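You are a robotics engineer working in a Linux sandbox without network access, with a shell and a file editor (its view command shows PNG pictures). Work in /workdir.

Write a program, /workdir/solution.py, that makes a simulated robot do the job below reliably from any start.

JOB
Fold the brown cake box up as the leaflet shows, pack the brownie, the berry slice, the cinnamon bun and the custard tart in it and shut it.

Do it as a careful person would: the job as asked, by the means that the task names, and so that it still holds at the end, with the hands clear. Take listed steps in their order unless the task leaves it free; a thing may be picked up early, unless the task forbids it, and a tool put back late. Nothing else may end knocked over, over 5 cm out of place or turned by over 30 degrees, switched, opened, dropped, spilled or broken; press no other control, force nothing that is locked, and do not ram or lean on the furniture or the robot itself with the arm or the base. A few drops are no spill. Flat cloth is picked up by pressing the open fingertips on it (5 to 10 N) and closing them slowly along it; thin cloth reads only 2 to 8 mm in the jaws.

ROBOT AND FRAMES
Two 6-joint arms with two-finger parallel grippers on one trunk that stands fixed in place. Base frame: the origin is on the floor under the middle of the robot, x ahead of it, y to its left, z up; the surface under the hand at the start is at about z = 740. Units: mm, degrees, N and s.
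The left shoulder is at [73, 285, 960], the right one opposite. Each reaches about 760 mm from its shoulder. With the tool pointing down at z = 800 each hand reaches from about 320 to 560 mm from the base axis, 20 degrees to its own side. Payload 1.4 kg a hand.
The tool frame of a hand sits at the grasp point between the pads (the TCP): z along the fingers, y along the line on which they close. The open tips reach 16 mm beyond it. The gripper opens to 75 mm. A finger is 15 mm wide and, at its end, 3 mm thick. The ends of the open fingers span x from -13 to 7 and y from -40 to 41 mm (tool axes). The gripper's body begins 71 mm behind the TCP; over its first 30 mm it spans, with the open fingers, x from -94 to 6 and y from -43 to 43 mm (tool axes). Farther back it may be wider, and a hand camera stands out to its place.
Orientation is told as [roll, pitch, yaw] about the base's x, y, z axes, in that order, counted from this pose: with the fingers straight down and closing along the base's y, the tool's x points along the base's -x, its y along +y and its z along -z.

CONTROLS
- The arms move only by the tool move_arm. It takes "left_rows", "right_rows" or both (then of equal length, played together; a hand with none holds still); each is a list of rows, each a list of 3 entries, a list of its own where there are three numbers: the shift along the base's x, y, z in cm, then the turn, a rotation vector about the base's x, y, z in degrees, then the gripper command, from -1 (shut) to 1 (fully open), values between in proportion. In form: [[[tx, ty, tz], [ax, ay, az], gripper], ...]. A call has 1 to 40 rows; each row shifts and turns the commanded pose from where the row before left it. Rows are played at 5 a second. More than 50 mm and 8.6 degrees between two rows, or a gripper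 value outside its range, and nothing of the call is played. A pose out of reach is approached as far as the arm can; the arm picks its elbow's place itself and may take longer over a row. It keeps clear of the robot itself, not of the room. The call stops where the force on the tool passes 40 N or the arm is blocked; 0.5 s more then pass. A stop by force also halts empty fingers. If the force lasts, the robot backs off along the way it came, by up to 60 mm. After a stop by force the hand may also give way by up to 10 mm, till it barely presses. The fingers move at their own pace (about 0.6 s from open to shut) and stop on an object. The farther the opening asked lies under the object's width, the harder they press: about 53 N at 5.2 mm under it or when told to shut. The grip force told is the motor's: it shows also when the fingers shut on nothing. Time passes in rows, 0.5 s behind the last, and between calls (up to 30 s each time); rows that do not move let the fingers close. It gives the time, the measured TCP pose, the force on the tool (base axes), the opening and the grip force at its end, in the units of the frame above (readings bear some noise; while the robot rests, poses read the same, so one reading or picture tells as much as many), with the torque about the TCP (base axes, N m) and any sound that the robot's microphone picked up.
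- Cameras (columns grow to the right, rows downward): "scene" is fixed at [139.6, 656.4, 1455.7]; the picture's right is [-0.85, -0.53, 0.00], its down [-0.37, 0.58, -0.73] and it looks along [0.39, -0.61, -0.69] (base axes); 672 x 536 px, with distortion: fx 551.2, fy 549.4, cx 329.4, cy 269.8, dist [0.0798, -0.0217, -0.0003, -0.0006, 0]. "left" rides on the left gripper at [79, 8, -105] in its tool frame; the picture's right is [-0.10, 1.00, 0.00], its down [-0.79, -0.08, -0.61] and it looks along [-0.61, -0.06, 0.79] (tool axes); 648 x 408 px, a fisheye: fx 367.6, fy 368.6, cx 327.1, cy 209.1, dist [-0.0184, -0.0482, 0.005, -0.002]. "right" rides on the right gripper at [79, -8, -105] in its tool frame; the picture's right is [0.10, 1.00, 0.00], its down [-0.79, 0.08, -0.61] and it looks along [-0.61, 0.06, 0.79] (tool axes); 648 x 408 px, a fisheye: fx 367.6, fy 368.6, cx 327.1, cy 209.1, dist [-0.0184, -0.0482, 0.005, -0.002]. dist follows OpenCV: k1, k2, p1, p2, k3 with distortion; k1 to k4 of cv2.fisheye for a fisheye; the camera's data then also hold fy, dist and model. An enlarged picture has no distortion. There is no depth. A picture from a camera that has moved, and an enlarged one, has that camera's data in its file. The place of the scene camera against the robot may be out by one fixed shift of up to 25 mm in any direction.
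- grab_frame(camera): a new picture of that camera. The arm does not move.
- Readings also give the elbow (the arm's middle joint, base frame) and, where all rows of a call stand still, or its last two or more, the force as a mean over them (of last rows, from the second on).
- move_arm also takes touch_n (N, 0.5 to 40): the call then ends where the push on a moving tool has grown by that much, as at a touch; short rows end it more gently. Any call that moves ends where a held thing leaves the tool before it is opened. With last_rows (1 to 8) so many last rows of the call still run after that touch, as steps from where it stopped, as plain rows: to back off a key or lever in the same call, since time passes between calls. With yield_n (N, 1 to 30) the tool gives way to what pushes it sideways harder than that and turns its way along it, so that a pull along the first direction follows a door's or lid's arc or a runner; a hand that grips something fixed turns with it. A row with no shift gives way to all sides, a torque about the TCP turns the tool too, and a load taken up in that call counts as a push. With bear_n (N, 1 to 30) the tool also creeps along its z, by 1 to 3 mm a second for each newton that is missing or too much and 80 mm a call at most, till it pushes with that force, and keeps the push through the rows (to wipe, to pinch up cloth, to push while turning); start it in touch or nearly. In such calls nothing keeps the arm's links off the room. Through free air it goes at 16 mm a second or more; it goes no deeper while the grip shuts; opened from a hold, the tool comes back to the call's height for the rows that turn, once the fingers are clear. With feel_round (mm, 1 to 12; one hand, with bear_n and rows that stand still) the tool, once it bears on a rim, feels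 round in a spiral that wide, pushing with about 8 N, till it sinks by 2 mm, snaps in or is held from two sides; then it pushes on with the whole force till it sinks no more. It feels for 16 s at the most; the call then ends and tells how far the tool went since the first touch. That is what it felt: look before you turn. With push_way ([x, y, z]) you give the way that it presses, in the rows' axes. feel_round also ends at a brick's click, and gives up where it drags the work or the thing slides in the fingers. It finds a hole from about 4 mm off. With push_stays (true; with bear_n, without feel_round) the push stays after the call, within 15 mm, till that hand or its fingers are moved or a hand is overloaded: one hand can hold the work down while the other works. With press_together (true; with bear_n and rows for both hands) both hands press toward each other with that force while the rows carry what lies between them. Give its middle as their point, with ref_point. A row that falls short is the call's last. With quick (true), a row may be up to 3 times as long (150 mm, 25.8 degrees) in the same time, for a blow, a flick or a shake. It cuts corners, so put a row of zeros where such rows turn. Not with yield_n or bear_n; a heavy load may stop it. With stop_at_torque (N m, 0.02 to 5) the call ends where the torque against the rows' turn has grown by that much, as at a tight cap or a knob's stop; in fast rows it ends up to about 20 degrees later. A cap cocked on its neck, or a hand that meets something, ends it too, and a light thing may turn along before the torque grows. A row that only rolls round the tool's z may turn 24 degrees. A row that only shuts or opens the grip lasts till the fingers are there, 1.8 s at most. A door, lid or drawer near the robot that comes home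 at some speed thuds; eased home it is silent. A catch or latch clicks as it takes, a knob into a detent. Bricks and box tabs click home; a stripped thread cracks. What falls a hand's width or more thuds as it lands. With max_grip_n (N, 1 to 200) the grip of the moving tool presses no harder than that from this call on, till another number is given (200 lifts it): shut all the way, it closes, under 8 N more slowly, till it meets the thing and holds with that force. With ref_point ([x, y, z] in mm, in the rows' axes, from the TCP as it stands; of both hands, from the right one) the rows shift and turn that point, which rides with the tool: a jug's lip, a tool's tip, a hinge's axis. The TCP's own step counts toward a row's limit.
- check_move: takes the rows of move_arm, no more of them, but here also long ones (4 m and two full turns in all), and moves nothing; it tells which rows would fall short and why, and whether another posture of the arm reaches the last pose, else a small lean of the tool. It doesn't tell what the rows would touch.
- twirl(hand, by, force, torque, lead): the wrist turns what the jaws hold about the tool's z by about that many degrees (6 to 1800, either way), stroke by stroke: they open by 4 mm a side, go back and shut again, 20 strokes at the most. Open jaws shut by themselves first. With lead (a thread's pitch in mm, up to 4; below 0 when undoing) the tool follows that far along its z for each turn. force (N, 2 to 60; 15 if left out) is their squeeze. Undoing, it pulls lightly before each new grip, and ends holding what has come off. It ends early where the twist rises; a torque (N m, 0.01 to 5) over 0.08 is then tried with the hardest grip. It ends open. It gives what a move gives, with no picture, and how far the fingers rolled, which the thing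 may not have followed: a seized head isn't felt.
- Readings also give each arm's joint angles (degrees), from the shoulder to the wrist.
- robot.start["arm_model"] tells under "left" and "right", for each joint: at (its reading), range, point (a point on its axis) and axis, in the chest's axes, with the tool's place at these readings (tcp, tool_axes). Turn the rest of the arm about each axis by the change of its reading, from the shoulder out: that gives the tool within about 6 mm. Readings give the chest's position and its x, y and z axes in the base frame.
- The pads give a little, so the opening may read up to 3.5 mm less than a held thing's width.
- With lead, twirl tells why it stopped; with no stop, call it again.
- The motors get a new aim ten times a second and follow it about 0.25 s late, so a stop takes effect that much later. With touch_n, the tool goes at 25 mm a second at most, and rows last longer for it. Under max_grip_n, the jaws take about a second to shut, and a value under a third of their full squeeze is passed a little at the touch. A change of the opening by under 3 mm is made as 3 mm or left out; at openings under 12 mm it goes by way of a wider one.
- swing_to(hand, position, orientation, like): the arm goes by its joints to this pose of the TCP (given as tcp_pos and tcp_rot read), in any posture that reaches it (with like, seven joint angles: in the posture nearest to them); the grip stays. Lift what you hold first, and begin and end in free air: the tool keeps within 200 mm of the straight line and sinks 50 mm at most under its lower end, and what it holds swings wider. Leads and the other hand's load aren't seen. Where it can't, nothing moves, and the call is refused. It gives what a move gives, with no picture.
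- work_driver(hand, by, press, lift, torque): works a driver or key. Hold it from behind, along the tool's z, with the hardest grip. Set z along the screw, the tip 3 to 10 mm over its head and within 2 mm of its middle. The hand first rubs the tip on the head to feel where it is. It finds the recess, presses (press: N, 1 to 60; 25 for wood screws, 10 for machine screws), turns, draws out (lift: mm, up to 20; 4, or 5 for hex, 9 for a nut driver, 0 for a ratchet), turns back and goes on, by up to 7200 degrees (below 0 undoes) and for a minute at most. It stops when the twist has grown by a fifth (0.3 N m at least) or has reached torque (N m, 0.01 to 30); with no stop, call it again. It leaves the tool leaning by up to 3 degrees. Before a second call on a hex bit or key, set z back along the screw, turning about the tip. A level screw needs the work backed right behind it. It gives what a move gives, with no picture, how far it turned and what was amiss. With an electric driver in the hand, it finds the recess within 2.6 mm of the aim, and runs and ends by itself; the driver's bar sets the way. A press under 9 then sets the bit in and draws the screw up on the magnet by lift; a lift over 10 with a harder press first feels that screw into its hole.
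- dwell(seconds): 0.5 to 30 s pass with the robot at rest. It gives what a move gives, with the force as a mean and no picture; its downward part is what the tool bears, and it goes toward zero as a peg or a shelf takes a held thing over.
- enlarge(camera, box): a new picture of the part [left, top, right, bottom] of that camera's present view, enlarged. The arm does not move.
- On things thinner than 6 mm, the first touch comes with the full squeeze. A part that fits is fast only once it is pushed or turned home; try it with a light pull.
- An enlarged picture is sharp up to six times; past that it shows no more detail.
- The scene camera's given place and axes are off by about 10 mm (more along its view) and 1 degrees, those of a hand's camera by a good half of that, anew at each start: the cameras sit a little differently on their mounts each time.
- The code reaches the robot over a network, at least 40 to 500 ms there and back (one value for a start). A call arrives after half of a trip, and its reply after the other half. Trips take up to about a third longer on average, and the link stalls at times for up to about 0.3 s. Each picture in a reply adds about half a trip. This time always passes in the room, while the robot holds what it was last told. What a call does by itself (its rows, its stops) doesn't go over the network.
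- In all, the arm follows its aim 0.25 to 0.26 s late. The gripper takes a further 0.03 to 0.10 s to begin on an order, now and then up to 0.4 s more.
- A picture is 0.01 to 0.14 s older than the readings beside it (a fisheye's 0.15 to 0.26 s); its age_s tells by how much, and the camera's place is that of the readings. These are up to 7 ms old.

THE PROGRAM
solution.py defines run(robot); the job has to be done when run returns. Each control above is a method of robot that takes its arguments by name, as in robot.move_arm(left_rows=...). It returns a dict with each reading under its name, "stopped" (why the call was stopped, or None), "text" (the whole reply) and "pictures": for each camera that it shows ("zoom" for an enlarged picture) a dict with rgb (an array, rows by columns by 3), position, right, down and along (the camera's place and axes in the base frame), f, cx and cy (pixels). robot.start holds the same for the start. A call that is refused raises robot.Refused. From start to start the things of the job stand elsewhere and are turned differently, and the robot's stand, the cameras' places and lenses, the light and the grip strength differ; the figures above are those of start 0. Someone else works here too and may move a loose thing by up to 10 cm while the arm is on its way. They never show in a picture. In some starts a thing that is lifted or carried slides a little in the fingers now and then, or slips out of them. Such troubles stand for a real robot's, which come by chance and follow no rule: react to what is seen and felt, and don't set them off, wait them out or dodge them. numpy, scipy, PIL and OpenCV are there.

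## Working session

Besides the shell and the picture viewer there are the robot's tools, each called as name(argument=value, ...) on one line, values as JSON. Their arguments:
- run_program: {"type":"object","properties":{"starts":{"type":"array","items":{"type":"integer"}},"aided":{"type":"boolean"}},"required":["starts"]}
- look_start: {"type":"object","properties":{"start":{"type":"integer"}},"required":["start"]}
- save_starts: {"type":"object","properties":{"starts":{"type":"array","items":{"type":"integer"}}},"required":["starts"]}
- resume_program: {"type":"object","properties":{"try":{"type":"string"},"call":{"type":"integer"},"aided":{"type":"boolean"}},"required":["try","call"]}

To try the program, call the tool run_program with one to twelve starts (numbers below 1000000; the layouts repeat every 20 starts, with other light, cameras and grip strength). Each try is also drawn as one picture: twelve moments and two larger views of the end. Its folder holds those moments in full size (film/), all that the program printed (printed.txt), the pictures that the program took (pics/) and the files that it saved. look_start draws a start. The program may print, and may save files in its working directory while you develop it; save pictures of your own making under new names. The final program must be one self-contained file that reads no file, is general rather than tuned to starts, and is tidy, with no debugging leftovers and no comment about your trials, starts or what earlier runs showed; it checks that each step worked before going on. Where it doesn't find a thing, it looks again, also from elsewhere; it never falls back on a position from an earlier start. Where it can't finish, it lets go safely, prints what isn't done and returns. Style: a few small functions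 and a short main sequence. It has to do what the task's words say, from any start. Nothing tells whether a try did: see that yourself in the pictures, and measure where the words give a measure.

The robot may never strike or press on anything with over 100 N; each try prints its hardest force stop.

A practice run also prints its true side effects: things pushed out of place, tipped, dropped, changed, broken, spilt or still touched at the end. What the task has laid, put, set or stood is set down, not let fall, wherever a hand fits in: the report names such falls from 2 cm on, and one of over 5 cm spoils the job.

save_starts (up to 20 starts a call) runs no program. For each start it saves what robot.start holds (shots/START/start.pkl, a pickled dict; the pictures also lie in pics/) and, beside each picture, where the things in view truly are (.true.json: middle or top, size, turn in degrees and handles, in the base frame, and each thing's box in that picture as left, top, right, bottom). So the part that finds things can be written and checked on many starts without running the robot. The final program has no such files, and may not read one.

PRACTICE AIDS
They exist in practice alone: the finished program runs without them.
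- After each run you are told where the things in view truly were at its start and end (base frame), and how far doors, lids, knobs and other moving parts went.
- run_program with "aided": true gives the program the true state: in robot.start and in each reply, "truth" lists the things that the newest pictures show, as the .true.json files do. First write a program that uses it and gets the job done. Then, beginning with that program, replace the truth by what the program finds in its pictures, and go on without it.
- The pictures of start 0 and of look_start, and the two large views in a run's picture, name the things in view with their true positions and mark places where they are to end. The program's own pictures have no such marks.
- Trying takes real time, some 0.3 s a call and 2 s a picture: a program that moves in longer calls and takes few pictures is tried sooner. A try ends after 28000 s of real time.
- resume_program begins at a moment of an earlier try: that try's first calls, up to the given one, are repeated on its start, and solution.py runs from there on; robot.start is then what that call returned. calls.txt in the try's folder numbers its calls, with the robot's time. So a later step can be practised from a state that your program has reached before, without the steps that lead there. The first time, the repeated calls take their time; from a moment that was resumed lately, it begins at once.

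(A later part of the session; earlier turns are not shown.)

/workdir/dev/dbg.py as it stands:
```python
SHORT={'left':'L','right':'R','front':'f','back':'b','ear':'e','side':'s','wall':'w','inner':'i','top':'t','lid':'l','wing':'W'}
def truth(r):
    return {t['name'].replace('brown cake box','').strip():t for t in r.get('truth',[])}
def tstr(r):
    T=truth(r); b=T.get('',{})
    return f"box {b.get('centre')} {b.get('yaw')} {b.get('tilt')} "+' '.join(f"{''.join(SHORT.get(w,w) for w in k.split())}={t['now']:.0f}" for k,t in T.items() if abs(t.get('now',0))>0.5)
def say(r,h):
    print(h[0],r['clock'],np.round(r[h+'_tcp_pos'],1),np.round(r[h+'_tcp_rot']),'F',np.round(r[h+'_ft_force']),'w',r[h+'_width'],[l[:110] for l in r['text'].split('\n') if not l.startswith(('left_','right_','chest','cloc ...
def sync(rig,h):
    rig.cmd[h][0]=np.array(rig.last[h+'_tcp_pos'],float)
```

```bash
cd /workdir/d2; cat eye.py belief.py rig.py
```

```text
# ---------------------------------------------------------------- seeing

FINGER = [np.array([[6, 22.3, -46], [6.3, 17.8, -36], [5.3, 7.75, -9], [6.4, 2.8, 14]]), np.array([[6.5, 2, 15.3], [6.5, 0.8, 15.3]]),
          np.array([[4.5, 0, 16], [-5, 0, 16], [-18, 0.1, 2], [-37.3, 1.3, -20]])]


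def prepare(pic):
    """Adds a picture's brightness and its brownness."""
    rgb = cv2.GaussianBlur(pic['rgb'].astype(np.float32), (0, 0), 0.8)
    pic['grey'], pic['brown'] = rgb.mean(2), rgb[..., 0] - rgb[..., 2]
    pic['clear'] = np.ones(rgb.shape[:2], bool)
    return pic


def finger_outline(width):
    parts = [along(line, step) for line, step in zip(FINGER, (3, 0.3, 2.5))]
    P, ways = np.vstack([p[0] for p in parts]) + [0, width / 2, 0], np.vstack([p[1] for p in parts])
    return np.vstack([P, P * [1, -1, 1]]), np.vstack([-ways, ways * [1, -1, 1]])


def solve(residuals, x, information, rounds=2, soft=1.0):
    """Robust Gauss-Newton steps on residuals(x), with x expected near zero; gives x and its information."""
    for _ in range(rounds):
        r = residuals(x)
        J = np.column_stack([(residuals(x + d) - r) * 100 for d in np.eye(len(x)) / 100])
        step = np.zeros(len(x))
        for _ in range(6):
            w = 1 / (1 + ((r + J @ step) / soft)**2)
            H = J.T * w @ J * GRAIN / soft**2 + information
            step = -np.linalg.solve(H, J.T @ (w * r) * GRAIN / soft**2 + information @ x)
        x = x + step
    return x, H


GRAIN = 0.3


def camera_in_hand(pic, mount, width):
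    """Where the camera truly sits in the tool's frame, from the fingers' outline; and the share of it that was found."""
    P, ways = finger_outline(width)

    def seen(x):
        T = inv(mount @ twist(x))
        return image_normals(pic, apply(T, P), ways @ T[:3, :3].T)

    n = seen(np.zeros(6))[1]
    shifts = np.stack(np.meshgrid(*[np.arange(-21, 22, 1.5)] * 3), -1).reshape(-1, 3)
    uv, light = project(pic, apply(inv(mount), P[::2]) - shifts[:, None]), np.log(cv2.GaussianBlur(pic['grey'], (0, 0), 1.5) + 10)
    contrast = np.clip(sample(light, uv + 3 * n[::2]) - sample(light, uv - 3 * n[::2]), -0.5, 0.5).sum(1)
    x = np.r_[shifts[contrast.argmax()], 0, 0, 0]
    for reach in (6, 4, 3):
        (uv, n), s = seen(x), np.arange(-reach - 1, reach + 2.0)
        profile = sample(pic['grey'], uv[:, None] + s[:, None] * n[:, None])
        offset, height = best_step(profile[:, 2:] - profile[:, :-2], s[1:-1])
        goal, good = uv + offset[:, None] * n, height > 8
        x, _ = solve(lambda x: ((seen(x)[0] - goal) * n).sum(1)[good], x, np.diag(1 / np.array([8, 8, 8, 0.4, 0.4, 0.4])**2), soft=reach / 10)
    return mount @ twist(x), np.mean(good & (np.abs(((seen(x)[0] - goal) * n).sum(1)) < 0.7))


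def hide_gripper(pic, mount, width):
    """Marks the part of a hand camera's picture that its own gripper covers."""
    covered = np.zeros(pic['grey'].shape, np.uint8)
    finger = np.vstack([FINGER[0], FINGER[2], [[-80, 0, -68], [7, 0, -72], [7, 25, -72], [7, 25, -58]]]) + [0, width / 2, 0]
    palm = np.array([[x, y, z] for x, z in ((9, -66), (9, -100), (-90, -70)) for y in np.linspace(-45, 45, 7)])
    for part in (finger, finger * [1, -1, 1], palm):
        cv2.fillConvexPoly(covered, cv2.convexHull(project(pic, apply(inv(mount), part)).astype(np.int32)), 1)
    pic['clear'] = cv2.dilate(covered, np.ones((7, 7), np.uint8)) == 0


def find_edges(pic, places, reach, skip):
    """Looks across each of the box's expected edges for the real one: index, pixel found, normal; and how many were sought."""
    i, uv, n, outline = visible_edges(pic, places)
    use = (outline | (reach <= 12)) & ~owned_by(skip)[i]
    i, uv, n, outline = i[use], uv[use], n[use], outline[use]
    if not len(i):
        return i, uv, n, 0
    s = np.arange(-reach - 3, reach + 4.0)
    at = uv[:, None] + s[:, None] * n[:, None]
    grey, brown = (sum(sample(pic[k], at + d * n[:, None, ::-1] * [1, -1]) for d in (-1.5, 0, 1.5)) / 3 for k in ('grey', 'brown'))
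    tint, before, after = brown / (grey + 10), slice(0, -6), slice(6, None)
    drop = (brown[:, 2:-4] - brown[:, 4:-2]) * (tint[:, before] > 0.25) * (tint[:, after] < 0.25) * (grey[:, after] > 0.5 * grey[:, before])
    change = np.abs(grey[:, 2:-4] - grey[:, 4:-2]) * (tint[:, before] > 0.25) * (tint[:, after] > 0.25)
    offset, height = best_step(np.where(outline[:, None], drop, change), s[3:-3])
    goal = uv + offset[:, None] * n
    good = (height > 5) & (sample(pic['clear'].astype(np.float32), goal)[:] > 0.9)
    return i[good], goal[good], n[good], len(i)


# ---------------------------------------------------------------- what is known

CREASES = [name for name in PANELS if name != 'floor' and name[0] != 'tab']
SLACK = np.array([1.3, 1.3, 1.3, 0.3, 0.3, 0.3])
TABLE = 740.0


class Belief:
    """One Gaussian over the errors of the arms and the scene camera, the box's place and its crease angles."""

    def __init__(self):
        spreads = {'box': [150, 150, 4, 0.2, 0.2, 30], 'scene': [15, 15, 15, 1, 1, 1], **{name: [0.05] for name in CREASES}}
        for hand in SIDE:
            spreads[hand], spreads[hand, 'slack'] = [1, 1, 1, 2, 2, 2, 5, 5, 3], SLACK
        ends = np.cumsum([len(s) for s in spreads.values()])
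        self.at = {name: np.arange(end - len(s), end) for (name, s), end in zip(spreads.items(), ends)}
        self.mean, self.cov = np.zeros(ends[-1]), np.diag(np.concatenate(list(spreads.values()))**2)
        self.mean[self.at['box'][:3]] = 380, 120, TABLE

    def box(self, m=None):
        return twist((self.mean if m is None else m)[self.at['box']])

    def angles(self, m=None):
        return {name: (self.mean if m is None else m)[self.at[name][0]] for name in CREASES}

    def spread(self, name):
        return np.sqrt(np.diag(self.cov)[self.at[name]])

    def error(self, hand, q):
        """The matrix that gives, from the mean, how far the tool truly lies from its reading at these joint angles."""
        T, points, axes = chain(hand, q)
        A = np.zeros((6, len(self.mean)))
        shift = np.vstack([np.radians(np.cross(axes, T[:3, 3] - points)), np.eye(3)])
        A[:, self.at[hand]] = np.hstack([shift @ T[:3, :3], np.vstack([axes, np.zeros((3, 3))]) @ T[:3, :3]]).T
        A[:, self.at[hand, 'slack']] = np.eye(6)
        return A

    def loosen(self, name, spread, keep=1.0):
        i = self.at[name]
        self.mean[i] *= keep
        self.cov[i] *= keep
        self.cov[:, i] *= keep
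        self.cov[i, i] += np.square(spread)

    def expect(self, crease, angle, spread):
        self.loosen(crease, spread, keep=0)
        self.mean[self.at[crease]] = angle

    def places(self, m, camera):
        T = inv(camera(m)) @ self.box(m)
        return {name: T @ place for name, place in folded(self.angles(m)).items()}

    def fit(self, pic, camera, start, reaches, skip=()):
        """Fits the box's edges to a picture; camera(mean) is its pose. Gives mean, covariance, edges matched and sought."""
        x, H = start - self.mean, inv(self.cov)
        for reach in reaches:
            i, goal, n, sought = find_edges(pic, self.places(self.mean + x, camera), reach, skip)

            def residuals(x):
                return ((project(pic, edge_points(self.places(self.mean + x, camera), i)[0]) - goal) * n).sum(1)

            if len(i) < 10:
                return self.mean, self.cov, 0, max(sought, 1)
            x, H = solve(residuals, x, inv(self.cov), rounds=1, soft=max(reach / 5, 0.7))
        return self.mean + x, inv(H), int((np.abs(residuals(x)) < 1.2).sum()), sought

    def search(self, pic, camera, span):
        """The mean with the box shifted and turned to where its outline best parts brown from not brown."""
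        places, view = self.places(self.mean, camera), inv(camera(self.mean))
        P, ways = edge_points(places, slice(None, None, 9))
        P = np.vstack([P + s * unit(np.cross(ways, P)) for s in (-11, 11)])
        card = np.isfinite(cast(places, unit(P))[0])
        P, weight = apply(inv(places['floor']), P), np.where(card, 1 / card.sum(), -0.7 / (~card).sum())
        tint = pic['brown'] / (pic['grey'] + 10)
        score = np.where(pic['clear'], np.where((tint > 0.25) & (tint < 0.9), 1, -1), 0).astype(np.float32)
        score = np.pad(cv2.GaussianBlur(score, (0, 0), 3), 1)
        shifts = np.stack(np.meshgrid(*[np.arange(-span, span + 1, 10.0)] * 2, [0]), -1).reshape(-1, 3)
        best = (-np.inf, None)
        for turn in range(-48, 49, 4):
            m = self.mean.copy()
            m[self.at['box'][5]] += turn
            fits = sample(score, project(pic, apply(view, apply(self.box(m), P) + shifts[:, None])) + 1) @ weight
            m[self.at['box'][:3]] += shifts[fits.argmax()]
            best = max(best, (fits.max(), m), key=lambda b: b[0])
        return best[1]

    def scan(self, pic, camera, mean, crease, angles):
        """Of these angles of a crease, the one that best explains what is brown and how it is shaded."""
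        options = [self.places(np.where(np.arange(len(mean)) == self.at[crease][0], a, mean), camera) for a in angles]
        uv = np.vstack([project(pic, edge_points(places, owned_by(family(crease)))[0]) for places in options[::3]])
        swept = cv2.fillConvexPoly(np.zeros(pic['grey'].shape, np.uint8), cv2.convexHull(uv.astype(np.int32)), 1)
        rows, cols = np.nonzero(cv2.dilate(swept, np.ones((9, 9), np.uint8)) & pic['clear'])
        if len(rows) < 200:
            return mean[self.at[crease][0]]
        rows, cols = np.random.default_rng(0).permutation(np.c_[rows, cols])[:2500].T
        sight, light = rays(pic, np.c_[cols, rows]), np.log(pic['grey'][rows, cols] + 10)
        brown, costs = pic['brown'][rows, cols] > 0.25 * (pic['grey'][rows, cols] + 10), []
        for places in options:
            far, normal = cast(places, sight)
            card, face = np.isfinite(far), np.round(normal @ [5, 11, 17])
            shades = [light[card & brown & (face == f)] for f in np.unique(face[card & brown])]
            costs.append((card != brown).sum() + sum(np.minimum(np.abs(s - np.median(s)), 0.4).sum() * 2 for s in shades))
        return angles[np.argmin(costs)]


# ---------------------------------------------------------------- the robot

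TIP = np.array([0, 0, 16.0])


class Trouble(Exception):
    """A step did not work."""


class Rig:
    """The robot, moved by where its hands truly are."""

    def __init__(self, robot):
        self.robot, self.last, self.belief = robot, robot.start, Belief()
        self.command = {hand: self.reading(hand) for hand in SIDE}
        self.opening = {hand: 75.0 for hand in SIDE}
        self.told = {hand: inv(self.reading(hand)) @ camera_pose(robot.start['pictures'][hand]) for hand in SIDE}
        self.mount, self.looked_from = {}, dict(self.command)

    def reading(self, hand):
        return pose(self.last[hand + '_tcp_pos'], Rotation.from_euler('xyz', self.last[hand + '_tcp_rot'], degrees=True).as_matrix() @ DOWN)

    def joints(self, hand):
        return np.delete(np.array(self.last[hand + '_joint angles'], float), 2)

    def width(self, hand):
        return min(75.0, self.last[hand + '_width'])

    def tool(self, hand):
        """Where the tool truly is."""
        return self.reading(hand) @ twist(self.belief.error(hand, self.joints(hand)) @ self.belief.mean)

    def joints_for(self, hand, T):
        q = ik(hand, T)
        for _ in range(2):
            if np.isnan(q[0]):
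                raise Trouble(f'the {hand} hand cannot reach {T[:3, 3].round()}')
            q = ik(hand, T @ inv(twist(self.belief.error(hand, q) @ self.belief.mean)))
        if np.isnan(q[0]):
            raise Trouble(f'the {hand} hand cannot reach {T[:3, 3].round()}')
        return q

    def aim(self, hand, T, force=None, at=TIP):
        """The pose to command so that the soft arm comes to T, pushing with that force at that point of the tool."""
        q = self.joints_for(hand, T)
        return fk(hand, q if force is None else q + torques(hand, q, force, at) / STIFFNESS)

    def steps(self, hand, way, step, turn):
        """Divides a list of (commanded pose, opening) into rows' worth."""
        steps, last = [], self.command[hand]
        for T, opening in way:
            shift, spin = T[:3, 3] - last[:3, 3], untwist(T @ inv(last))[3:]
            n = int(max(np.linalg.norm(shift) / step, np.linalg.norm(spin) / turn)) + 1
            steps += [(pose(last[:3, 3] + shift * i / n, twist(np.r_[0, 0, 0, spin * i / n])[:3, :3] @ last[:3, :3]), opening) for i in range(1, n + 1)]
            last = T
        return steps

    def row(self, hand, T, opening):
        shift, spin = T[:3, 3] - self.command[hand][:3, 3], untwist(T @ inv(self.command[hand]))[3:]
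        self.command[hand], self.opening[hand] = T, opening
        return [(shift / 10).tolist(), spin.tolist(), float(np.clip(opening / 37.5 - 1, -1, 1))]

    def play(self, ways, step=40, turn=8, wait=0, **options):
        """Moves one hand or both along their ways; false if that was stopped."""
        while ways:
            steps = {hand: self.steps(hand, way, step, turn) for hand, way in ways.items()}
            count = max(map(len, steps.values())) + wait
            steps = {hand: s + s[-1:] * (count - len(s)) for hand, s in steps.items()}
            self.last = self.robot.move_arm(**{hand + '_rows': [self.row(hand, *s) for s in steps[hand][:40]] for hand in steps}, **options)
            note(self, ways)
            played, stopped = 40, self.last['stopped']
            if stopped:
                self.command.update({hand: self.reading(hand) for hand in ways})
                if 'left the tool' not in str(stopped):
                    return False
                played = int(re.search(r'stopped in row (\d+)', self.last['text'])[1]) - 1
            ways, wait = {hand: s[played:] for hand, s in steps.items() if s[played:]}, 0
        return True

    def go(self, hand, T, opening=None, force=None, at=TIP, **options):
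        return self.play({hand: [(self.aim(hand, T, force, at), self.opening[hand] if opening is None else opening)]}, **options)

    def grip(self, hand, opening, **options):
        return self.play({hand: [(self.command[hand], opening)]}, **options)

    def settle(self, hand, T, within=0.8):
        """Takes up what the joints' friction leaves of a move through free air."""
        for _ in range(4):
            if np.linalg.norm(apply(self.tool(hand), TIP) - apply(T, TIP)) < within:
                break
            q = ik(hand, self.command[hand]) + self.joints_for(hand, T) - ik(hand, self.reading(hand))
            if np.isnan(q[0]) or not self.play({hand: [(fk(hand, q), self.opening[hand])]}):
                break

    def swing(self, hand, T, opening=None):
        """Goes to a pose by turning all joints evenly."""
        q0, q1 = self.joints(hand), self.joints_for(hand, T)
        n = int(np.abs((q1 - q0) / [4.5, 4.5, 5, 7, 7, 7]).max()) + 1
        return self.play({hand: [(fk(hand, q0 + (q1 - q0) * (i + 1) / n), self.opening[hand] if opening is None else opening) for i in range(n)]}, step=48, turn=8.4)

    def picture(self, name):
        """A new picture, and the function that gives its camera's true pose from the belief's mean."""
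        self.last = {**self.last, **self.robot.grab_frame(camera=name)}
        pic = prepare(self.last['pictures'][name])
        if name == 'scene':
            return pic, lambda m: camera_pose(pic) @ twist(m[self.belief.at['scene']])
        if name not in self.mount:
            self.mount[name], share = camera_in_hand(pic, self.told[name], self.width(name))
        hide_gripper(pic, self.mount[name], self.width(name))
        read, error = camera_pose(pic) @ inv(self.told[name]), self.belief.error(name, self.joints(name))
        moved = untwist(inv(self.looked_from[name]) @ read)
        keep = 0.9 * np.exp(-np.linalg.norm(moved / [150, 150, 150, 40, 40, 40]))
        self.belief.loosen((name, 'slack'), SLACK * np.sqrt(1 - keep**2), keep)
        self.looked_from[name] = read
        return pic, lambda m: read @ twist(error @ m) @ self.mount[name]

    def look(self, name, shifted=2.0, span=0, skip=(), crease=None, angles=range(0, 125, 4)):
        """Brings the belief up to date with a picture of the box, which may have shifted, and have one crease at a new angle."""
        pic, camera = self.picture(name)
        belief = self.belief
        belief.loosen('box', np.array([1, 1, 0, 0, 0, 0.4]) * shifted)
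        start = belief.search(pic, camera, span) if span else belief.mean
        reaches = (40, 25, 12, 6, 3) if span or shifted > 4 else (20, 12, 6, 3)
        if crease:
            start, reaches = belief.fit(pic, camera, start, reaches, family(crease))[0].copy(), (10, 6, 3)
            start[belief.at[crease]] = angle = belief.scan(pic, camera, start, crease, angles)
            belief.expect(crease, angle, 5)
        mean, cov, matched, sought = belief.fit(pic, camera, start, reaches, skip)
        good = matched > 25 and matched > 0.5 * sought
        if good:
            belief.mean, belief.cov = mean, cov
        noted(self, name, pic, camera, mean, matched, sought)
        return good
```

```bash
cd /workdir/d2; cat lib2.py dbg.py e8.py
```

```text
# ---------------------------------------------------------------- tracks

def tool_pose(tips, way, camera):
    """The tool with the middle of its fingertips at a point, pointing this way, its camera toward that side."""
    z = unit(way)
    x = unit(camera - np.dot(camera, z) * z)
    return pose(np.asarray(tips, float) - 16 * z, np.column_stack([x, np.cross(z, x), z]))


def back(T, by):
    return T @ pose(-by * Z)


def room(hand, track, things):
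    """The least room, in mm, that the arm has at these (pose, opening); a degree of a joint counts as 3."""
    least = np.inf
    for T, width in track:
        q = ik(hand, T)
        if margin(q) < 0:
            return -99 + margin(q)
        b = balls(hand, q, width)
        body = b[b[:, 3] > 12]
        least = min(least, 3 * margin(q), 2 * (q[2] - 30), chest_gap(b), gap(b, things), (body[:, 2] - body[:, 3]).min() - TABLE + 10)
    return least


def swept(hand, track, spare=35):
    return np.vstack([balls(hand, ik(hand, T), width) for T, width in track]) + [0, 0, 0, spare]


def roll_track(box, angles, name, grasp, most, rest):
    """Comes to a flap, pinches it, turns it about its crease and back to where it will rest, and lets go."""
    def at(angle):
        return box @ folded({**angles, name: angle})[name] @ grasp

    start = angles[name]
    come = [(back(at(start), 70), 64), (at(start), 64)]
    turn = [(at(a), 0) for a in [*np.linspace(start, most, 13), most, *np.linspace(most, rest, 6)]]
    return come, turn, [(at(rest), 26), (back(at(rest), 70), 26)]


def ear_tracks(box, angles, s, t, most=140):
    for side in (80, 70, 88):
        for lean in (0, 15, -15, 30):
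            for c in (-1, 1):
                grasp = tool_pose([s * 117, t * (120 + 4 * c), 1.5], rot(Z, s * t * lean) @ (-s * X), c * t * Y)
                yield (side, lean, c), roll_track(box, {**angles, ('side', s): side}, ('ear', s, t), grasp, most, 80)


def obstacles(rig, but=()):
    """Balls on what stands about, and on the box's raised panels but those named."""
    P = apply(rig.belief.box(), edge_points(folded(rig.belief.angles()))[0])
    P = P[(P[:, 2] > TABLE + 9) & ~owned_by(but)][::2]
    return np.vstack([np.c_[P, np.zeros(len(P))], [[0, 0, 0, 0]]])


def roomiest(hand, options, things, enough=40):
    """Of these (key, parts of a track), the first with enough room, or else that with the most."""
    best = (-np.inf, None)
    for key, parts in options:
        best = max(best, (room(hand, [k for part in parts for k in part[::3] + part[-1:]], things), key, parts), key=lambda b: b[0])
        if best[0] > enough:
            break
    print('  plan', hand, 'room %.0f' % best[0], best[1])
    if best[0] < 0:
        raise Trouble('no room')
    return best[1:]


def follow(rig, hand, track, force=None, **options):
    if not rig.play({hand: [(rig.aim(hand, T, force), width) for T, width in track]}, **options):
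        raise Trouble('stopped')


def rise(rig, hand, height=130):
    T = rig.tool(hand)
    if T[2, 3] < TABLE + height - 20:
        rig.go(hand, pose(Z * (TABLE + height - T[2, 3])) @ T, step=30, max_grip_n=200)


def arrive(rig, hand, T, width):
    """Swings the hand over to a pose, by way of poses high above the box."""
    rise(rig, hand)
    rig.swing(hand, pose(Z * max(0, TABLE + 130 - T[2, 3])) @ T, width)
    follow(rig, hand, [(T, width)], step=25)


def park(rig, hand):
    rise(rig, hand)
    rig.swing(hand, pose([330, 430 * SIDE[hand], 930], DOWN))


def pin_tracks(hand, box, spots):
    for lean in (15, 30, 45):
        for spot in spots:
            p = apply(box, [*spot, CARD])
            out = unit((p - [60, 300 * SIDE[hand], 0]) * [1, 1, 0])
            for turn in (0, 35, -35):
                for roll in (0, 45, -45, 90, -90):
                    T = tool_pose(p + 3 * Z, rot(Z, turn) @ rot(np.cross(out, Z), lean) @ -Z, rot(Z, turn + roll) @ -out)
                    yield (lean, spot, turn, roll), [[(pose(70 * Z) @ T, 0), (T, 0)]]


def push(rig, hand):
    return -np.array(rig.last[hand + '_ft_force'])


def pin(rig, hand, spots, things, force=14):
    """Holds the box down with shut fingers on one of these spots."""
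    (high, low), = roomiest(hand, pin_tracks(hand, rig.belief.box(), spots), things)[1]
    arrive(rig, hand, *high)
    follow(rig, hand, [(pose(8 * Z) @ low[0], 0)], step=20)
    rig.settle(hand, pose(8 * Z) @ low[0], 2)
    rig.grip(hand, 0, wait=9, bear_n=force, push_way=[0, 0, -1], push_stays=True)
    rig.command[hand] = rig.reading(hand)
    print('  pin', apply(inv(rig.belief.box()) @ rig.tool(hand), TIP), push(rig, hand))


def tell(rig, hand, what=''):
    r = rig.last
    print('  ' + what, apply(inv(rig.belief.box()) @ rig.tool(hand), TIP).round(), 'w%.1f/%.0f' % (r[hand + '_width'], r[hand + '_gripper_force']), 'F', (push(rig, hand) @ rig.belief.box()[:3, :3]).round(), tstr())


def fold_ear(rig, s, t, most=140, press=0):
    name = ('ear', s, t)
    things = obstacles(rig, family(('side', s)))
    key, parts = roomiest('left', ear_tracks(rig.belief.box(), rig.belief.angles(), s, t, most), things, 50)
    arrive(rig, 'left', *parts[0][0])
    rig.look('left', shifted=5)
    come, turn, go = dict(ear_tracks(rig.belief.box(), rig.belief.angles(), s, t, most))[key]
    follow(rig, 'left', come, step=20)
    rig.grip('left', 0, max_grip_n=25, wait=8); tell(rig, 'left', 'pinch')
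    follow(rig, 'left', turn[:7], -press * Z, step=12, turn=6); tell(rig, 'left', 'half')
    follow(rig, 'left', turn[7:14], -press * Z, step=12, turn=6); tell(rig, 'left', 'most')
    follow(rig, 'left', turn[14:], step=12, turn=8)
    rig.grip('left', go[0][1], max_grip_n=200, wait=2)
    follow(rig, 'left', go, step=20); tell(rig, 'left', 'off')
    rig.belief.loosen(('side', s), 4)
    rig.belief.expect(name, 0.6 * most - 11, 10)
    rig.look('left', shifted=10)
    print(bstr(rig.belief), tstr())


def between(A, B, count):
    """Poses from A to B, both lying flat."""
    turn = untwist(B @ inv(A))[5]
    return [pose(A[:3, 3] + f * (B - A)[:3, 3], rot(Z, f * turn) @ A[:3, :3]) for f in np.linspace(0, 1, count)]


def carry_tracks(box, angles, goal):
    for lean in (0, 20, -20):
        for s in (s for s in (-1, 1) if angles['side', s] > 55):
            for v in (25, -25):
                for c in (-1, 1):
                    grasp = folded({('side', s): 86})['side', s] @ tool_pose([s * 112, v, 1.5], rot(Z, lean) @ (-s * X), c * Y)
                    way = [(B @ grasp, 0) for B in between(box, goal, 10)]
                    yield (lean, s, v, c), ([(pose(70 * Z) @ way[0][0], 64), (way[0][0], 64)], way, [(way[-1][0], 40), (pose(70 * Z) @ way[-1][0], 40)])


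def carry(rig, x, y, yaw):
    belief = rig.belief
    goal = pose([x, y, belief.box()[2, 3]], rot(Z, yaw))
    key, parts = roomiest('left', carry_tracks(belief.box(), belief.angles(), goal), obstacles(rig, PANELS))
    arrive(rig, 'left', *parts[0][0])
    rig.look('left', shifted=5)
    come, way, go = dict(carry_tracks(belief.box(), belief.angles(), goal))[key]
    follow(rig, 'left', come, step=20)
    rig.grip('left', 0, max_grip_n=30, wait=8); tell(rig, 'left', 'pinch')
    follow(rig, 'left', way, -1.5 * Z, step=15, turn=3, wait=1)
    rig.grip('left', go[0][1], max_grip_n=200, wait=2)
    follow(rig, 'left', go, step=20)
    belief.mean[belief.at['box'][[0, 1, 5]]] = x, y, yaw
    rig.look('left', shifted=8)
    print('carried', bstr(rig.belief), tstr())


class Stance:
    """A hand's way of working in a frame that rides with the box: its fingers close along the frame's x, its camera
    lies toward c * y, and it leans toward the camera. Pad 1 is the one at larger x, pad -1 the other, 0 their middle."""

    def __init__(self, rig, hand, local, c, lean):
        self.rig, self.hand, self.local, self.c, self.lean = rig, hand, local, c, lean

    def frame(self):
        return self.rig.belief.box() @ self.local

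    def corner(self, pad, width):
        return np.array([np.interp(self.lean, [-5, 5], [-5, 6.5]), self.c * pad * width / 2, 16])

    def pose(self, point, pad=0, width=0, tilt=0):
        """The tool's pose with that pad's tip at the point, the hand tilted toward smaller x."""
        R = rot(Y, -tilt) @ rot(X, -self.c * self.lean) @ np.column_stack([self.c * Y, self.c * X, -Z])
        return self.frame() @ pose(np.asarray(point, float) - R @ self.corner(pad, width), R)

    def stop(self, point, pad=0, width=0, tilt=0, force=(0, 0, 0), opening=None):
        aim = self.rig.aim(self.hand, self.pose(point, pad, width, tilt), self.frame()[:3, :3] @ force, self.corner(pad, width))
        return aim, width if opening is None else opening

    def go(self, *stops, **options):
        return self.rig.play({self.hand: stops}, **options)

    def width(self):
        return self.rig.width(self.hand)

    def tip(self, pad=0, more=0):
        return apply(inv(self.frame()) @ self.rig.tool(self.hand), self.corner(pad, self.width() + more))

    def tilt(self):
        across = self.c * self.frame()[:3, :3].T @ self.rig.tool(self.hand)[:3, 1]
        return np.degrees(np.arcsin(across[2]))

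    def push(self):
        return push(self.rig, self.hand) @ self.frame()[:3, :3]

    def share(self):
        """How much of the hand's push pad -1 bears, by the torque at the wrist."""
        R, last = self.rig.reading(self.hand)[:3, :3], self.rig.last
        force, moment = np.array(last[self.hand + '_ft_force']) @ R, 1000 * np.array(last[self.hand + '_moment']) @ R
        return 0.5 - self.c * (moment[0] + 16 * force[1]) / min(force[2], -5) / 78


def crease_frame(name, offset=0):
    """A frame under a flat flap's crease, with x toward its free edge."""
    _, at, axis, _ = PANELS[name]
    return pose(np.array([*at, 0]) + offset * np.abs(axis), np.column_stack([np.cross(Z, axis), -axis, Z]))


def stances(rig, hand, name, offsets, leans, keys):
    for lean in leans:
        for offset in offsets:
            for c in (-1, 1):
                h = Stance(rig, hand, crease_frame(name, offset), c, lean)
                yield (offset, c, lean), [[(h.pose(*key), key[2])] for key in keys]


def choose(rig, hand, name, offsets, leans, keys, things):
    (offset, c, lean), _ = roomiest(hand, stances(rig, hand, name, offsets, leans, keys), things)
    return Stance(rig, hand, crease_frame(name, offset), c, lean)


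PRESS, BIAS, GRIP = 24, 2, 12


def bite(h, name, inside, most):
    """One fingertip holds the card down inside a crease; the other pad takes the flap's edge, and the hand tilts."""
    h.go(h.stop([-inside, 0, 16], -1, 75, 0), h.stop([-inside, 0, 6], -1, 75, 0), step=15, max_grip_n=200)
    level, s = 0, ''
    for i in range(16):
        pressed = -h.push()[2]
        if pressed > PRESS - 6:
            s += '%.2f ' % h.share()
            if 0.55 < h.share() < 0.87:
                break
            level += np.clip(4 * (0.7 - h.share()), -1.3, 1.3)
        h.go(h.stop([-inside, 0, h.tip(-1)[2]], -1, 75, level, -min(PRESS, pressed + 10) * Z), step=8)
    s += 'n%d lv%.1f F%.0f,%.0f t%.1f z%.1f ' % (i, level, *h.push()[::2], h.tilt(), h.tip(-1)[2])
    h.rig.grip(h.hand, 0, max_grip_n=GRIP, wait=4)
    s += 'w%.0f/%.0f sh%.1f a%.0f |' % (h.width(), h.rig.last[h.hand + '_gripper_force'], h.share(), tang(name))
    for tilts in ((level + 2, level + 4, 6, 12, 18, 24), (30, 36), (43, 50)):
        if h.width() > 1.2 and tilts[0] < most:
            at, level = h.tip(-1, 6), tilts[-1]
            h.go(*[h.stop(at, -1, h.width() + 6, tilt, (-BIAS, 0, -PRESS), 0) for tilt in tilts], step=30)
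            s += ' %.0f(%.0f,%.0f;%.0f,%.0f)' % (tang(name), h.tip(-1)[0], h.width(), *h.push()[::2])
    held, at = h.width(), h.tip(-1, 6)
    widths = [held, *np.arange(held, 75, 8), 75, 75]
    h.go(*[h.stop(at, -1, w + 6, level, -4 * Z, lag) for w, lag in zip(widths[1:], widths)], h.stop(at + 10 * Z, -1, 81, min(level, 15), opening=75), step=20, max_grip_n=200)
    print(s, 'rest %.0f' % tang(name))
    return held


def lift_flap(rig, name, offsets, reach, most, done):
    inside = 69 - reach
    keys = [([-inside - 10, 0, 95], -1, 75, 0), ([-inside, 0, 3], -1, 75, -3), ([-inside, 0, 3], -1, 55, most), ([-5, 0, 3], -1, 10, most)]
    h = choose(rig, 'left', name, offsets, (10, 20, 0, -10), keys, obstacles(rig))
    arrive(rig, 'left', h.pose(*keys[0]), 75)
    rig.look(h.hand, shifted=5)
    for _ in range(6):
        held = bite(h, name, inside, most)
        h.go(h.stop(*keys[0]), step=25)
        rig.look(h.hand, shifted=8, skip=family(name))
        if done(held):
            return
    raise Trouble('flap')


def roll_front(rig):
    keys = [([x, 0, z], -1, w, tilt) for x, z, w, tilt in (
        (128, 70, 0, -30), (122, 4, 0, -35), (92, 4, 0, -35), (70, 22, 0, -35), (45, 52, 0, -30), (12, 78, 0, -25), (-12, 80, 14, -25), (-30, 68, 36, -25),
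        (-36, 54, 41, -18), (-34, 36, 37, -8), (-24, 22, 27, 0), (-11, 16, 14, 0))]
    h = choose(rig, 'right', 'front', (0, -20, -40), (0, 10, -10, 20, -20, 30), keys, obstacles(rig, [('ear', s, -1) for s in (-1, 1)] + family('front')))
    arm = swept('right', [(h.pose(*key), key[2]) for key in keys[5:]])
    pin(rig, 'left', [(u, 118) for u in (0, 40, -40)], np.vstack([obstacles(rig), arm]))
    arrive(rig, 'right', h.pose(*keys[0]), 0)
    rig.look('right', shifted=5, skip=family('front'))
    for k in keys[1:]:
        h.go(h.stop(*k), step=10, turn=4); tell(rig, 'right', '')
    rig.grip('right', 0, max_grip_n=30, wait=5); tell(rig, 'right', 'pinch')
    h.go(h.stop([-3, 0, 18], 0, 45), h.stop([-3, 0, 110], 0, 45), step=15, max_grip_n=200); tell(rig, 'right', 'free')
    for name in ('front', 'rim', 'inner', ('side', 1), ('side', -1), ('ear', 1, -1), ('ear', -1, -1)):
        rig.belief.expect(name, 90, 2)
    rig.look('right')


import pickle
np.set_printoptions(precision=1, suppress=True, linewidth=200)
LOG = []
TRUE = {}
NAMES = {'front wall': 'front', 'wall top': 'rim', 'inner wall': 'inner', 'back wall': 'back', 'lid': 'lid', 'lid flap': 'tuck'}
for _n, _s in (('left', -1), ('right', 1)):
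    NAMES.update({_n + ' side': ('side', _s), _n + ' front ear': ('ear', _s, -1), _n + ' back ear': ('ear', _s, 1), _n + ' lid wing': ('wing', _s)})
def short(k): return k if isinstance(k, str) else k[0] + ''.join('-+'[s > 0] for s in k[1:])
def take(r):
    for t in r.get('truth') or []:
        n = t['name'].replace('brown cake box', '').strip()
        TRUE[NAMES.get(n, n or 'box')] = t
def tang(k): return TRUE.get(k, {}).get('now', np.nan)
def tstr(r=None):
    if r: take(r)
    b = TRUE.get('box', {})
    return 'T[%s %s%s %s]' % (' '.join('%.0f' % v for v in b.get('centre', [])), b.get('yaw'), ' tilt%s' % b['tilt'] if b.get('tilt') else '', changed('T', {k: t['now'] for k, t in TRUE.items() if 'now' in t}))
SEEN = {}
def changed(kind, d):
    out = [(k, a) for k, a in d.items() if abs(a - SEEN.get((kind, k), 0)) > 2]
    SEEN.update({(kind, k): a for k, a in out})
    return ' '.join('%s=%.0f' % (short(k), a) for k, a in out)
def bstr(b, m=None):
    x = (b.mean if m is None else m)[b.at['box']]
    return 'B[%.0f %.0f %.1f %.1f %s]' % (*x[:3], x[5], changed('B', b.angles(m)))
def note(rig, ways):
    take(rig.last)
    odd = [re.sub(r' \(the readings.*|, approached as far as the arm can| on the tool passed its limit| \((left|right) hand\)', '', l)[:130] for l in rig.last['text'].split('\n') if not l.startswith(('left_', 'right_', 'chest', 'clock', 'stops so')) and 'joints allow' not in l]
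    if odd: print('  ! %.0f' % rig.last['clock'], odd)
    LOG.append({'r': {k: v for k, v in rig.last.items() if k != 'pictures'}, 'cmd': dict(rig.command)})
def noted(rig, name, pic, camera, mean, matched, sought):
    take(rig.last)
    im = pic['rgb'].copy()
    i, uv, n, outline = visible_edges(pic, rig.belief.places(mean, camera))
    for p, o in zip(uv, outline): cv2.circle(im, tuple((p * 8).astype(int).tolist()), 8, (0, 255, 255) if o else (255, 0, 0), -1, cv2.LINE_AA, 3)
    k = len(LOG); cv2.imwrite('v%03d_%s.jpg' % (k, name), im[:, :, ::-1])
    LOG.append({'r': {k: v for k, v in rig.last.items() if k != 'pictures'}, 'pic': {k: v for k, v in pic.items() if k not in ('grey', 'brown', 'clear')}, 'cam': name, 'mean': mean, 'cov': rig.belief.cov.copy(), 'mount': dict(rig.mount), 'told': rig.told, 'true': dict(TRUE)})
    if VERBOSE: print('  v%03d %s %d/%d' % (k, name, matched, sought), bstr(rig.belief, mean), tstr())
VERBOSE = True
def tips(rig, h):
    T = inv(rig.belief.box()) @ rig.tool(h); w = rig.width(h)
    return np.round(apply(T, [[0, -w / 2, 16], [0, w / 2, 16]]), 1)
def say(rig, h, what=''):
    r = rig.last
    print(what, '%.0fs' % r['clock'], h[0], *tips(rig, h), 'w%.1f/%.0fN' % (r[h + '_width'], r[h + '_gripper_force']), 'F', np.round(-np.array(r[h + '_ft_force']) @ rig.belief.box()[:3, :3]), tstr())
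class Counted:
    def __init__(s, robot, n): s.r, s.n, s.start, s.Refused = robot, n, robot.start, robot.Refused
    def __getattr__(s, k):
        def f(**kw):
            out = getattr(s.r, k)(**kw); s.n += 1; take(out); return out
        return f
def mark(rig, name):
    d = {k: v for k, v in rig.__dict__.items() if k not in ('robot', 'belief', 'last')}
    pickle.dump({'rig': d, 'belief': rig.belief.__dict__, 'last': {k: v for k, v in rig.last.items() if k != 'pictures'}, 'n': rig.robot.n, 'name': name, 'true': TRUE}, open('mark_%s.pkl' % name, 'wb'))
    print('== mark', name, 'call', rig.robot.n, '%.0fs' % rig.last['clock'], tstr())
STAGE = [None]
def stage(rig, name):
    """True if this stage is to be run."""
    if STAGE[0] in (None, name):
        STAGE[0] = None; mark(rig, name); return True
    return False
def run(robot):
    take(robot.start)
    if 'RESUME' in globals():
        import base64, zlib
        d = pickle.loads(zlib.decompress(base64.b64decode(RESUME)))
        rig = Rig.__new__(Rig); rig.__dict__.update(d['rig']); rig.belief = Belief(); rig.belief.__dict__.update(d['belief'])
        rig.last, rig.robot, STAGE[0] = d['last'], Counted(robot, d['n']), d['name']; TRUE.update(d['true'])
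    else: rig = Rig(Counted(robot, 0))
    try: trial(rig)
    finally: pickle.dump(LOG, open('log.pkl', 'wb'))


def trial(rig):
    global VERBOSE
    VERBOSE = False
    def pt(a, r=40):
        a = np.radians(a)
        return [r * np.cos(a) + 4.5 * np.sin(a), 0, 1.5 + r * np.sin(a) - 1.5 * np.cos(a)]
    if stage(rig, 'b'):
        plans = {}
        for s in (1, -1):
            keys = [([36, 0, 95], 0, 0, 0), ([36, 0, 38], 0, 0, 0)] + [(pt(a), 0, 0, 0) for a in (80, 100, 120, 135)]
            plans[s] = choose(rig, 'left', ('side', s), (20,), (10, 20), keys, obstacles(rig, PANELS))
        arrive(rig, 'left', plans[1].pose(*keys[0]), 0)
        pin(rig, 'right', [(0, -110), (0, -130)], np.vstack([obstacles(rig)] + [swept('left', [(h.pose(*k), 0) for k in keys]) for h in plans.values()]), 20)
        for s, h in plans.items():
            arrive(rig, 'left', h.pose(*keys[0]), 0)
            rig.look('left', shifted=5, skip=family(('side', s)))
            h.go(*[h.stop(*k) for k in keys[1:]], step=8); tell(rig, 'left', 'swept')
            for f in ((5, 9, 13, 18, 25) if s > 0 else (10, 10)):
                for _ in range(3):
                    z = h.tip()[2]
                    h.go(h.stop([-np.sqrt(max(38**2 - z**2, 0)), 0, z - 0.5], 0, 0, 0, [-0.4 * f, 0, -f]), step=8, turn=5)
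                tell(rig, 'left', 'f%d' % f)
            h.go(h.stop([-15, 0, 50]), h.stop([15, 0, 100]), step=20); tell(rig, 'left', 'free')
            rig.look('left', shifted=8, skip=family(('side', s)))
            print(tstr())
    if stage(rig, 'c'): pass
```

View /workdir/start0/pics/000_scene.png

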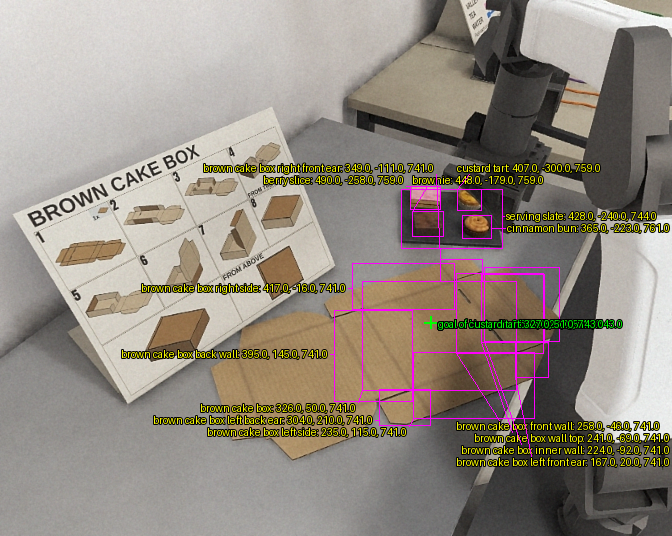

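```bash
cd /workdir; ls; ls runs | tail -12; ls runs/037_start30 runs/037_start30/film; cat d2/e7.py d2/e6.py d2/off.py; cat runs/037_start30/printed.txt; ls tmp; cat shots/0/pics/000_scene.true.json | head -120
```

```text
__pycache__
d2
dev
pics
runs
shots
solution.py
start0
tmp
026_start21
027_start30
028_start30
029_start30
030_start30
031_start30
032_start30
033_start30
034_start30
035_start30
036_start30
037_start30
runs/037_start30:
calls.txt
film
film.png
log.pkl
mark_b.pkl
mark_c.pkl
pics
printed.txt
solution.py
v009_left.jpg
v027_left.jpg
v030_left.jpg
v039_left.jpg

runs/037_start30/film:
00_269s.png
01_269s.png
02_283s.png
03_283s.png
04_283s.png
05_298s.png
06_298s.png
07_314s.png
08_314s.png
09_314s.png
10_319s.png
11_319s.png


def trial(rig):
    global VERBOSE
    VERBOSE = False
    if stage(rig, 'd'):
        carry(rig, 370, 255, 0)
        fold_ear(rig, 1, -1, 135, press=6)
    if stage(rig, 'e'):
        carry(rig, 360, 170, 8)
        lift_flap(rig, 'rim', (0,), 54.6, 36, lambda held: held > 35)
    if stage(rig, 'f'):
        roll_front(rig)
    if stage(rig, 'g'): pass


def shot(rig, h, tag):
    pic, camera = rig.picture(h.hand)
    LOG.append({'tag': tag, 'hand': h.hand, 'pic': {k: v for k, v in pic.items() if k not in ('grey', 'brown')}, 'r': {k: v for k, v in rig.last.items() if k != 'pictures'}, 'cmd': dict(rig.command),
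                'mount': dict(rig.mount), 'told': rig.told, 'tool': rig.tool(h.hand), 'box': rig.belief.box(), 'frame': h.frame(), 'corners': [h.corner(-1, h.width()), h.corner(1, h.width())]})


def probe(rig, name, hand, offsets, leans, sweep=False):
    keys = [([-18, 0, 60], -1, 75, 0), ([-18, 0, 3], -1, 75, -3), ([-14, 0, 3], -1, 55, 50), ([-14, 0, 3], -1, 15, 50)]
    h = choose(rig, [hand], [crease_frame(name, o) for o in offsets], leans, keys)
    arrive(h, keys[0]); rig.look(hand, shifted=4)
    h.go(h.stop([-18, 0, 12], -1, 75, 1), step=15); shot(rig, h, 'free')
    h.go(h.stop([-18, 0, 3], -1, 75, 1, (0, 0, -3))); shot(rig, h, 'p3')
    for p in (12, 22):
        h.go(h.stop([-18, 0, 3], -1, 75, 1, (0, 0, -p)), step=8); shot(rig, h, 'p%d' % p)
    s = ''
    for t in list(range(0, -11, -1)) + list(range(-9, 2)) if sweep else range(0, -10, -1):
        h.go(h.stop([-18, 0, 3], -1, 75, t, (0, 0, -22)))
        s += ' %d:%.1f/%.1f' % (t, h.tip(-1)[2], h.tip(1)[2])
        if t in (-3, -7): shot(rig, h, 't%d' % t)
    print(s)
    h.go(h.stop([-18, 0, 3], -1, 75, 0, (0, 0, -3)), h.stop([-18, 0, 60], -1, 75, 0), step=12)


def trial(rig):
    global VERBOSE
    VERBOSE = False
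    rig.look('left', span=250); rig.look('scene', shifted=0)
    park(rig, 'right')
    probe(rig, ('side', 1), 'left', (0, 40, -40), (25, 15), True)
    probe(rig, ('side', -1), 'left', (0, 40, -40), (0, 10, -10))
    probe(rig, ('wing', 1), 'left', (245, 220, 270), (-15, -10))
    probe(rig, 'tuck', 'left', (0, -30, 30), (15, 0, 25))
    park(rig, 'left')
    probe(rig, ('side', -1), 'right', (0, 40, -40), (25, 15))
    probe(rig, 'inner', 'right', (0,), (15, 0, 25))
import json,pickle,os,sys,time
_d='/workdir/d2'
for _f in os.environ.get('MODS','geo').split(): exec(open(f'{_d}/{_f}.py').read())
np.set_printoptions(precision=2,suppress=True,linewidth=170)
def load(f):
    p=json.load(open(f.replace('.png','.json')))
    p={k:(np.array(v,float) if isinstance(v,list) else v) for k,v in p.items()}
    p['rgb']=cv2.imread(f)[:,:,::-1].copy(); return p
def save(f,rgb): cv2.imwrite(f,np.ascontiguousarray(rgb[:,:,::-1]))
def start(i):
    s=pickle.load(open(f'/workdir/shots/{i}/start.pkl','rb')); th={}
    for c in('scene','left','right'):
        for x in json.load(open(f'/workdir/shots/{i}/pics/000_{c}.true.json'))['things']: th[x['name'].replace('brown cake box','').strip()]=x
    return s,th
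def sheet(ims,cols,f,scale=1):
    ims=[cv2.resize(i,None,fx=scale,fy=scale,interpolation=cv2.INTER_AREA) if scale!=1 else i for i in ims]
    h=max(i.shape[0] for i in ims);w=max(i.shape[1] for i in ims)
    W=np.full((h*((len(ims)+cols-1)//cols),w*cols,3),255,np.uint8)
    for k,i in enumerate(ims): W[k//cols*h:k//cols*h+i.shape[0],k%cols*w:k%cols*w+i.shape[1]]=i if i.ndim==3 else i[...,None]
    save(f,W)
def dots(im,uv,col=(0,255,255),r=1):
    for p in uv:
        if np.all(np.abs(p)<5000): cv2.circle(im,tuple((p*8).astype(int).tolist()),int(r*8),col,-1,cv2.LINE_AA,3)
    return im
def tool_of(r,h): return pose(r[h+'_tcp_pos'],Rotation.from_euler('xyz',r[h+'_tcp_rot'],degrees=True).as_matrix()@DOWN)
== mark b call 173 268s T[366 176 742 4.0 side-=75 side+=66]
  plan left room 85 (20, 1, 10)
  plan left room 43 (20, -1, 10)
  plan right room 37 (30, (0, -130), 35, -90)
  pin [  -2.5 -120.2    6.2] [  0.7   8.6 -20.7]
  swept [77. 11. 33.] w0.0/39 F [-5. -0. -1.] T[365 186 741 5.0 side+=106]
  f5 [69. 12. 25.] w0.0/39 F [-4. -1. -2.] T[362 187 742 6.0 side+=119]
  f9 [63. 12. 18.] w0.0/38 F [-6.  0. -9.] T[362 188 741 6.0 side+=136 ear+-=-2 ear++=-2]
  f13 [60. 13. 14.] w0.0/38 F [ -5.  -1. -15.] T[362 188 741 6.0 side+=139 ear+-=-6 ear++=-7]
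  f18 [58. 14. 12.] w0.0/39 F [ -5.   1. -22.] T[362 188 741 6.0 side+=143 ear+-=-14 ear++=-14]
  f25 [55. 14.  6.] w0.0/38 F [ -8.  -1. -31.] T[362 188 741 6.0 side+=146 ear+-=-22 ear++=-22]
  free [103.  14. 100.] w0.0/39 F [ 4. -1.  0.] T[355 190 742 8.0 side+=86 ear+-=-7 ear++=-7]
T[355 190 742 8.0 ]
  swept [-71.  16.  31.] w0.0/39 F [ 3. -1. -3.] T[355 190 741 8.0 side-=121]
  f10 [-63.  16.  25.] w0.0/39 F [ 5. -0. -8.] T[355 190 741 8.0 side-=137 ear--=-2]
  f10 [-61.  16.  23.] w0.0/39 F [  4.   0. -13.] T[356 190 741 8.0 side-=141 ear--=-10 ear-+=-10]
  free [-100.   13.   99.] w0.0/39 F [-0. -0.  2.] T[357 191 742 8.0 side-=81 ear--=-0 ear-+=-0]
T[357 191 742 8.0 ]
== mark c call 213 318s T[357 191 742 8.0 ]
a.png
all0.png
all1.png
b.png
f1.py
f2.py
fing.pkl
fing.py
fing2.py
fing3.py
fing4.py
fitout.py
flex.pkl
geo.py
kin0.py
l1.py
l2.py
l3.py
leaf0.png
leaf1.png
maps.py
ortho.png
ortho.py
p1.py
s1.py
t.py
t1.pkl
t1.py
t2.py
t3.py
t4.py
t5.py
v000_left.jpg
v001_scene.jpg
v002_left.jpg
v003_scene.jpg
v004_left.jpg
v005_scene.jpg
v006_left.jpg
v007_scene.jpg
v008_left.jpg
v009_scene.jpg
v010_left.jpg
v011_scene.jpg
v012_left.jpg
v013_scene.jpg
v014_left.jpg
v015_scene.jpg
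v016_left.jpg
v017_scene.jpg
v018_left.jpg
v019_scene.jpg
v020_left.jpg
v021_scene.jpg
v022_left.jpg
v023_scene.jpg
v024_left.jpg
v025_scene.jpg
v026_left.jpg
v027_scene.jpg
v028_left.jpg
v029_scene.jpg
v030_left.jpg
v031_scene.jpg
v032_left.jpg
v033_scene.jpg
v034_left.jpg
v035_scene.jpg
v036_left.jpg
v037_scene.jpg
v038_left.jpg
v039_scene.jpg
{"time_s": 0.0, "things": [{"name": "brown cake box", "centre": [326.0, 50.0, 741.0], "size": [173.0, 183.0, 3.0], "yaw": -36.0, "tilt": 0, "foot_top_z": [740.0, 743.0], "box": [362, 281, 516, 390]}, {"name": "brownie", "centre": [448.0, -179.0, 759.0], "size": [52.0, 52.0, 22.0], "yaw": -60.0, "tilt": 0, "foot_top_z": [748.0, 770.0], "box": [412, 211, 443, 236]}, {"name": "brown cake box inside", "top": [327.0, 51.0, 743.0], "size": [146.0, 146.0], "yaw": -36.0}, {"name": "berry slice", "centre": [490.0, -258.0, 759.0], "size": [46.0, 58.0, 22.0], "yaw": -66.0, "tilt": 0, "foot_top_z": [748.0, 770.0], "box": [410, 186, 440, 209]}, {"name": "cinnamon bun", "centre": [365.0, -223.0, 761.0], "size": [54.0, 54.0, 27.0], "yaw": -43.0, "tilt": 0, "foot_top_z": [748.0, 775.0], "box": [462, 215, 491, 238]}, {"name": "custard tart", "centre": [407.0, -300.0, 759.0], "size": [54.0, 54.0, 22.0], "yaw": -63.0, "tilt": 0, "foot_top_z": [748.0, 770.0], "box": [457, 189, 481, 210]}, {"name": "brown cake box front wall", "centre": [258.0, -46.0, 741.0], "moves": "turns", "axis": [-0.81, 0.58, 0.0], "pivot": [273.0, -25.0, 741.0], "now": -0.0, "shut_open": [90.0, 0.0], "box": [456, 273, 543, 353]}, {"name": "brown cake box wall top", "centre": [241.0, -69.0, 741.0], "moves": "turns", "axis": [-0.81, 0.58, 0.0], "pivot": [243.0, -66.0, 741.0], "now": -0.0, "shut_open": [90.0, 0.0], "box": [481, 274, 544, 342]}, {"name": "brown cake box inner wall",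 "centre": [224.0, -92.0, 741.0], "handles": [[214.0, -106.0, 741.0]], "moves": "turns", "axis": [-0.81, 0.58, 0.0], "pivot": [239.0, -72.0, 741.0], "now": 0.0, "shut_open": [90.0, 0.0], "box": [484, 267, 559, 341]}, {"name": "brown cake box left front ear", "centre": [167.0, 20.0, 741.0], "handles": [[162.0, -5.0, 741.0]], "moves": "turns", "axis": [-0.81, 0.58, 0.0], "pivot": [183.0, 44.0, 741.0], "now": -0.0, "shut_open": [90.0, 0.0], "box": [515, 342, 548, 377]}, {"name": "brown cake box left side", "centre": [235.0, 115.0, 741.0], "moves": "turns", "axis": [0.58, 0.81, 0.0], "pivot": [256.0, 100.0, 741.0], "now": 0.0, "shut_open": [90.0, 0.0], "box": [413, 352, 534, 418]}, {"name": "brown cake box right front ear", "centre": [349.0, -111.0, 741.0], "handles": [[332.0, -127.0, 741.0]], "moves": "turns", "axis": [-0.81, 0.58, 0.0], "pivot": [366.0, -88.0, 741.0], "now": -0.0, "shut_open": [90.0, 0.0], "box": [440, 259, 482, 281]}, {"name": "brown cake box right side", "centre": [417.0, -16.0, 741.0], "moves": "turns", "axis": [-0.58, -0.81, 0.0], "pivot": [397.0, -1.0, 741.0], "now": 0.0, "shut_open": [90.0, 0.0], "box": [352, 263, 454, 309]}, {"name": "serving slate", "centre": [428.0, -240.0, 744.0], "size": [170.0, 190.0, 8.0], "yaw": -63.0, "tilt": 0, "foot_top_z": [740.0, 748.0], "box": [401, 189, 502, 248]}, {"name": "brown cake box back wall", "centre": [395.0, 145.0, 741.0], "moves": "turns", "axis": [0.81, -0.58, 0.0], "pivot": [380.0, 124.0, 741.0], "now": -0.0, "shut_open": [90.0, 0.0], "box": [334, 310, 412, 401]}, {"name": "brown cake box left back ear", "centre": [304.0, 210.0, 741.0], "handles": [[325.0, 222.0, 741.0]], "moves": "turns", "axis": [0.81, -0.58, 0.0], "pivot": [286.0, 187.0, 741.0], "now": 0.0, "shut_open": [90.0, 0.0], "box": [379, 389, 430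, 425]}]}
```

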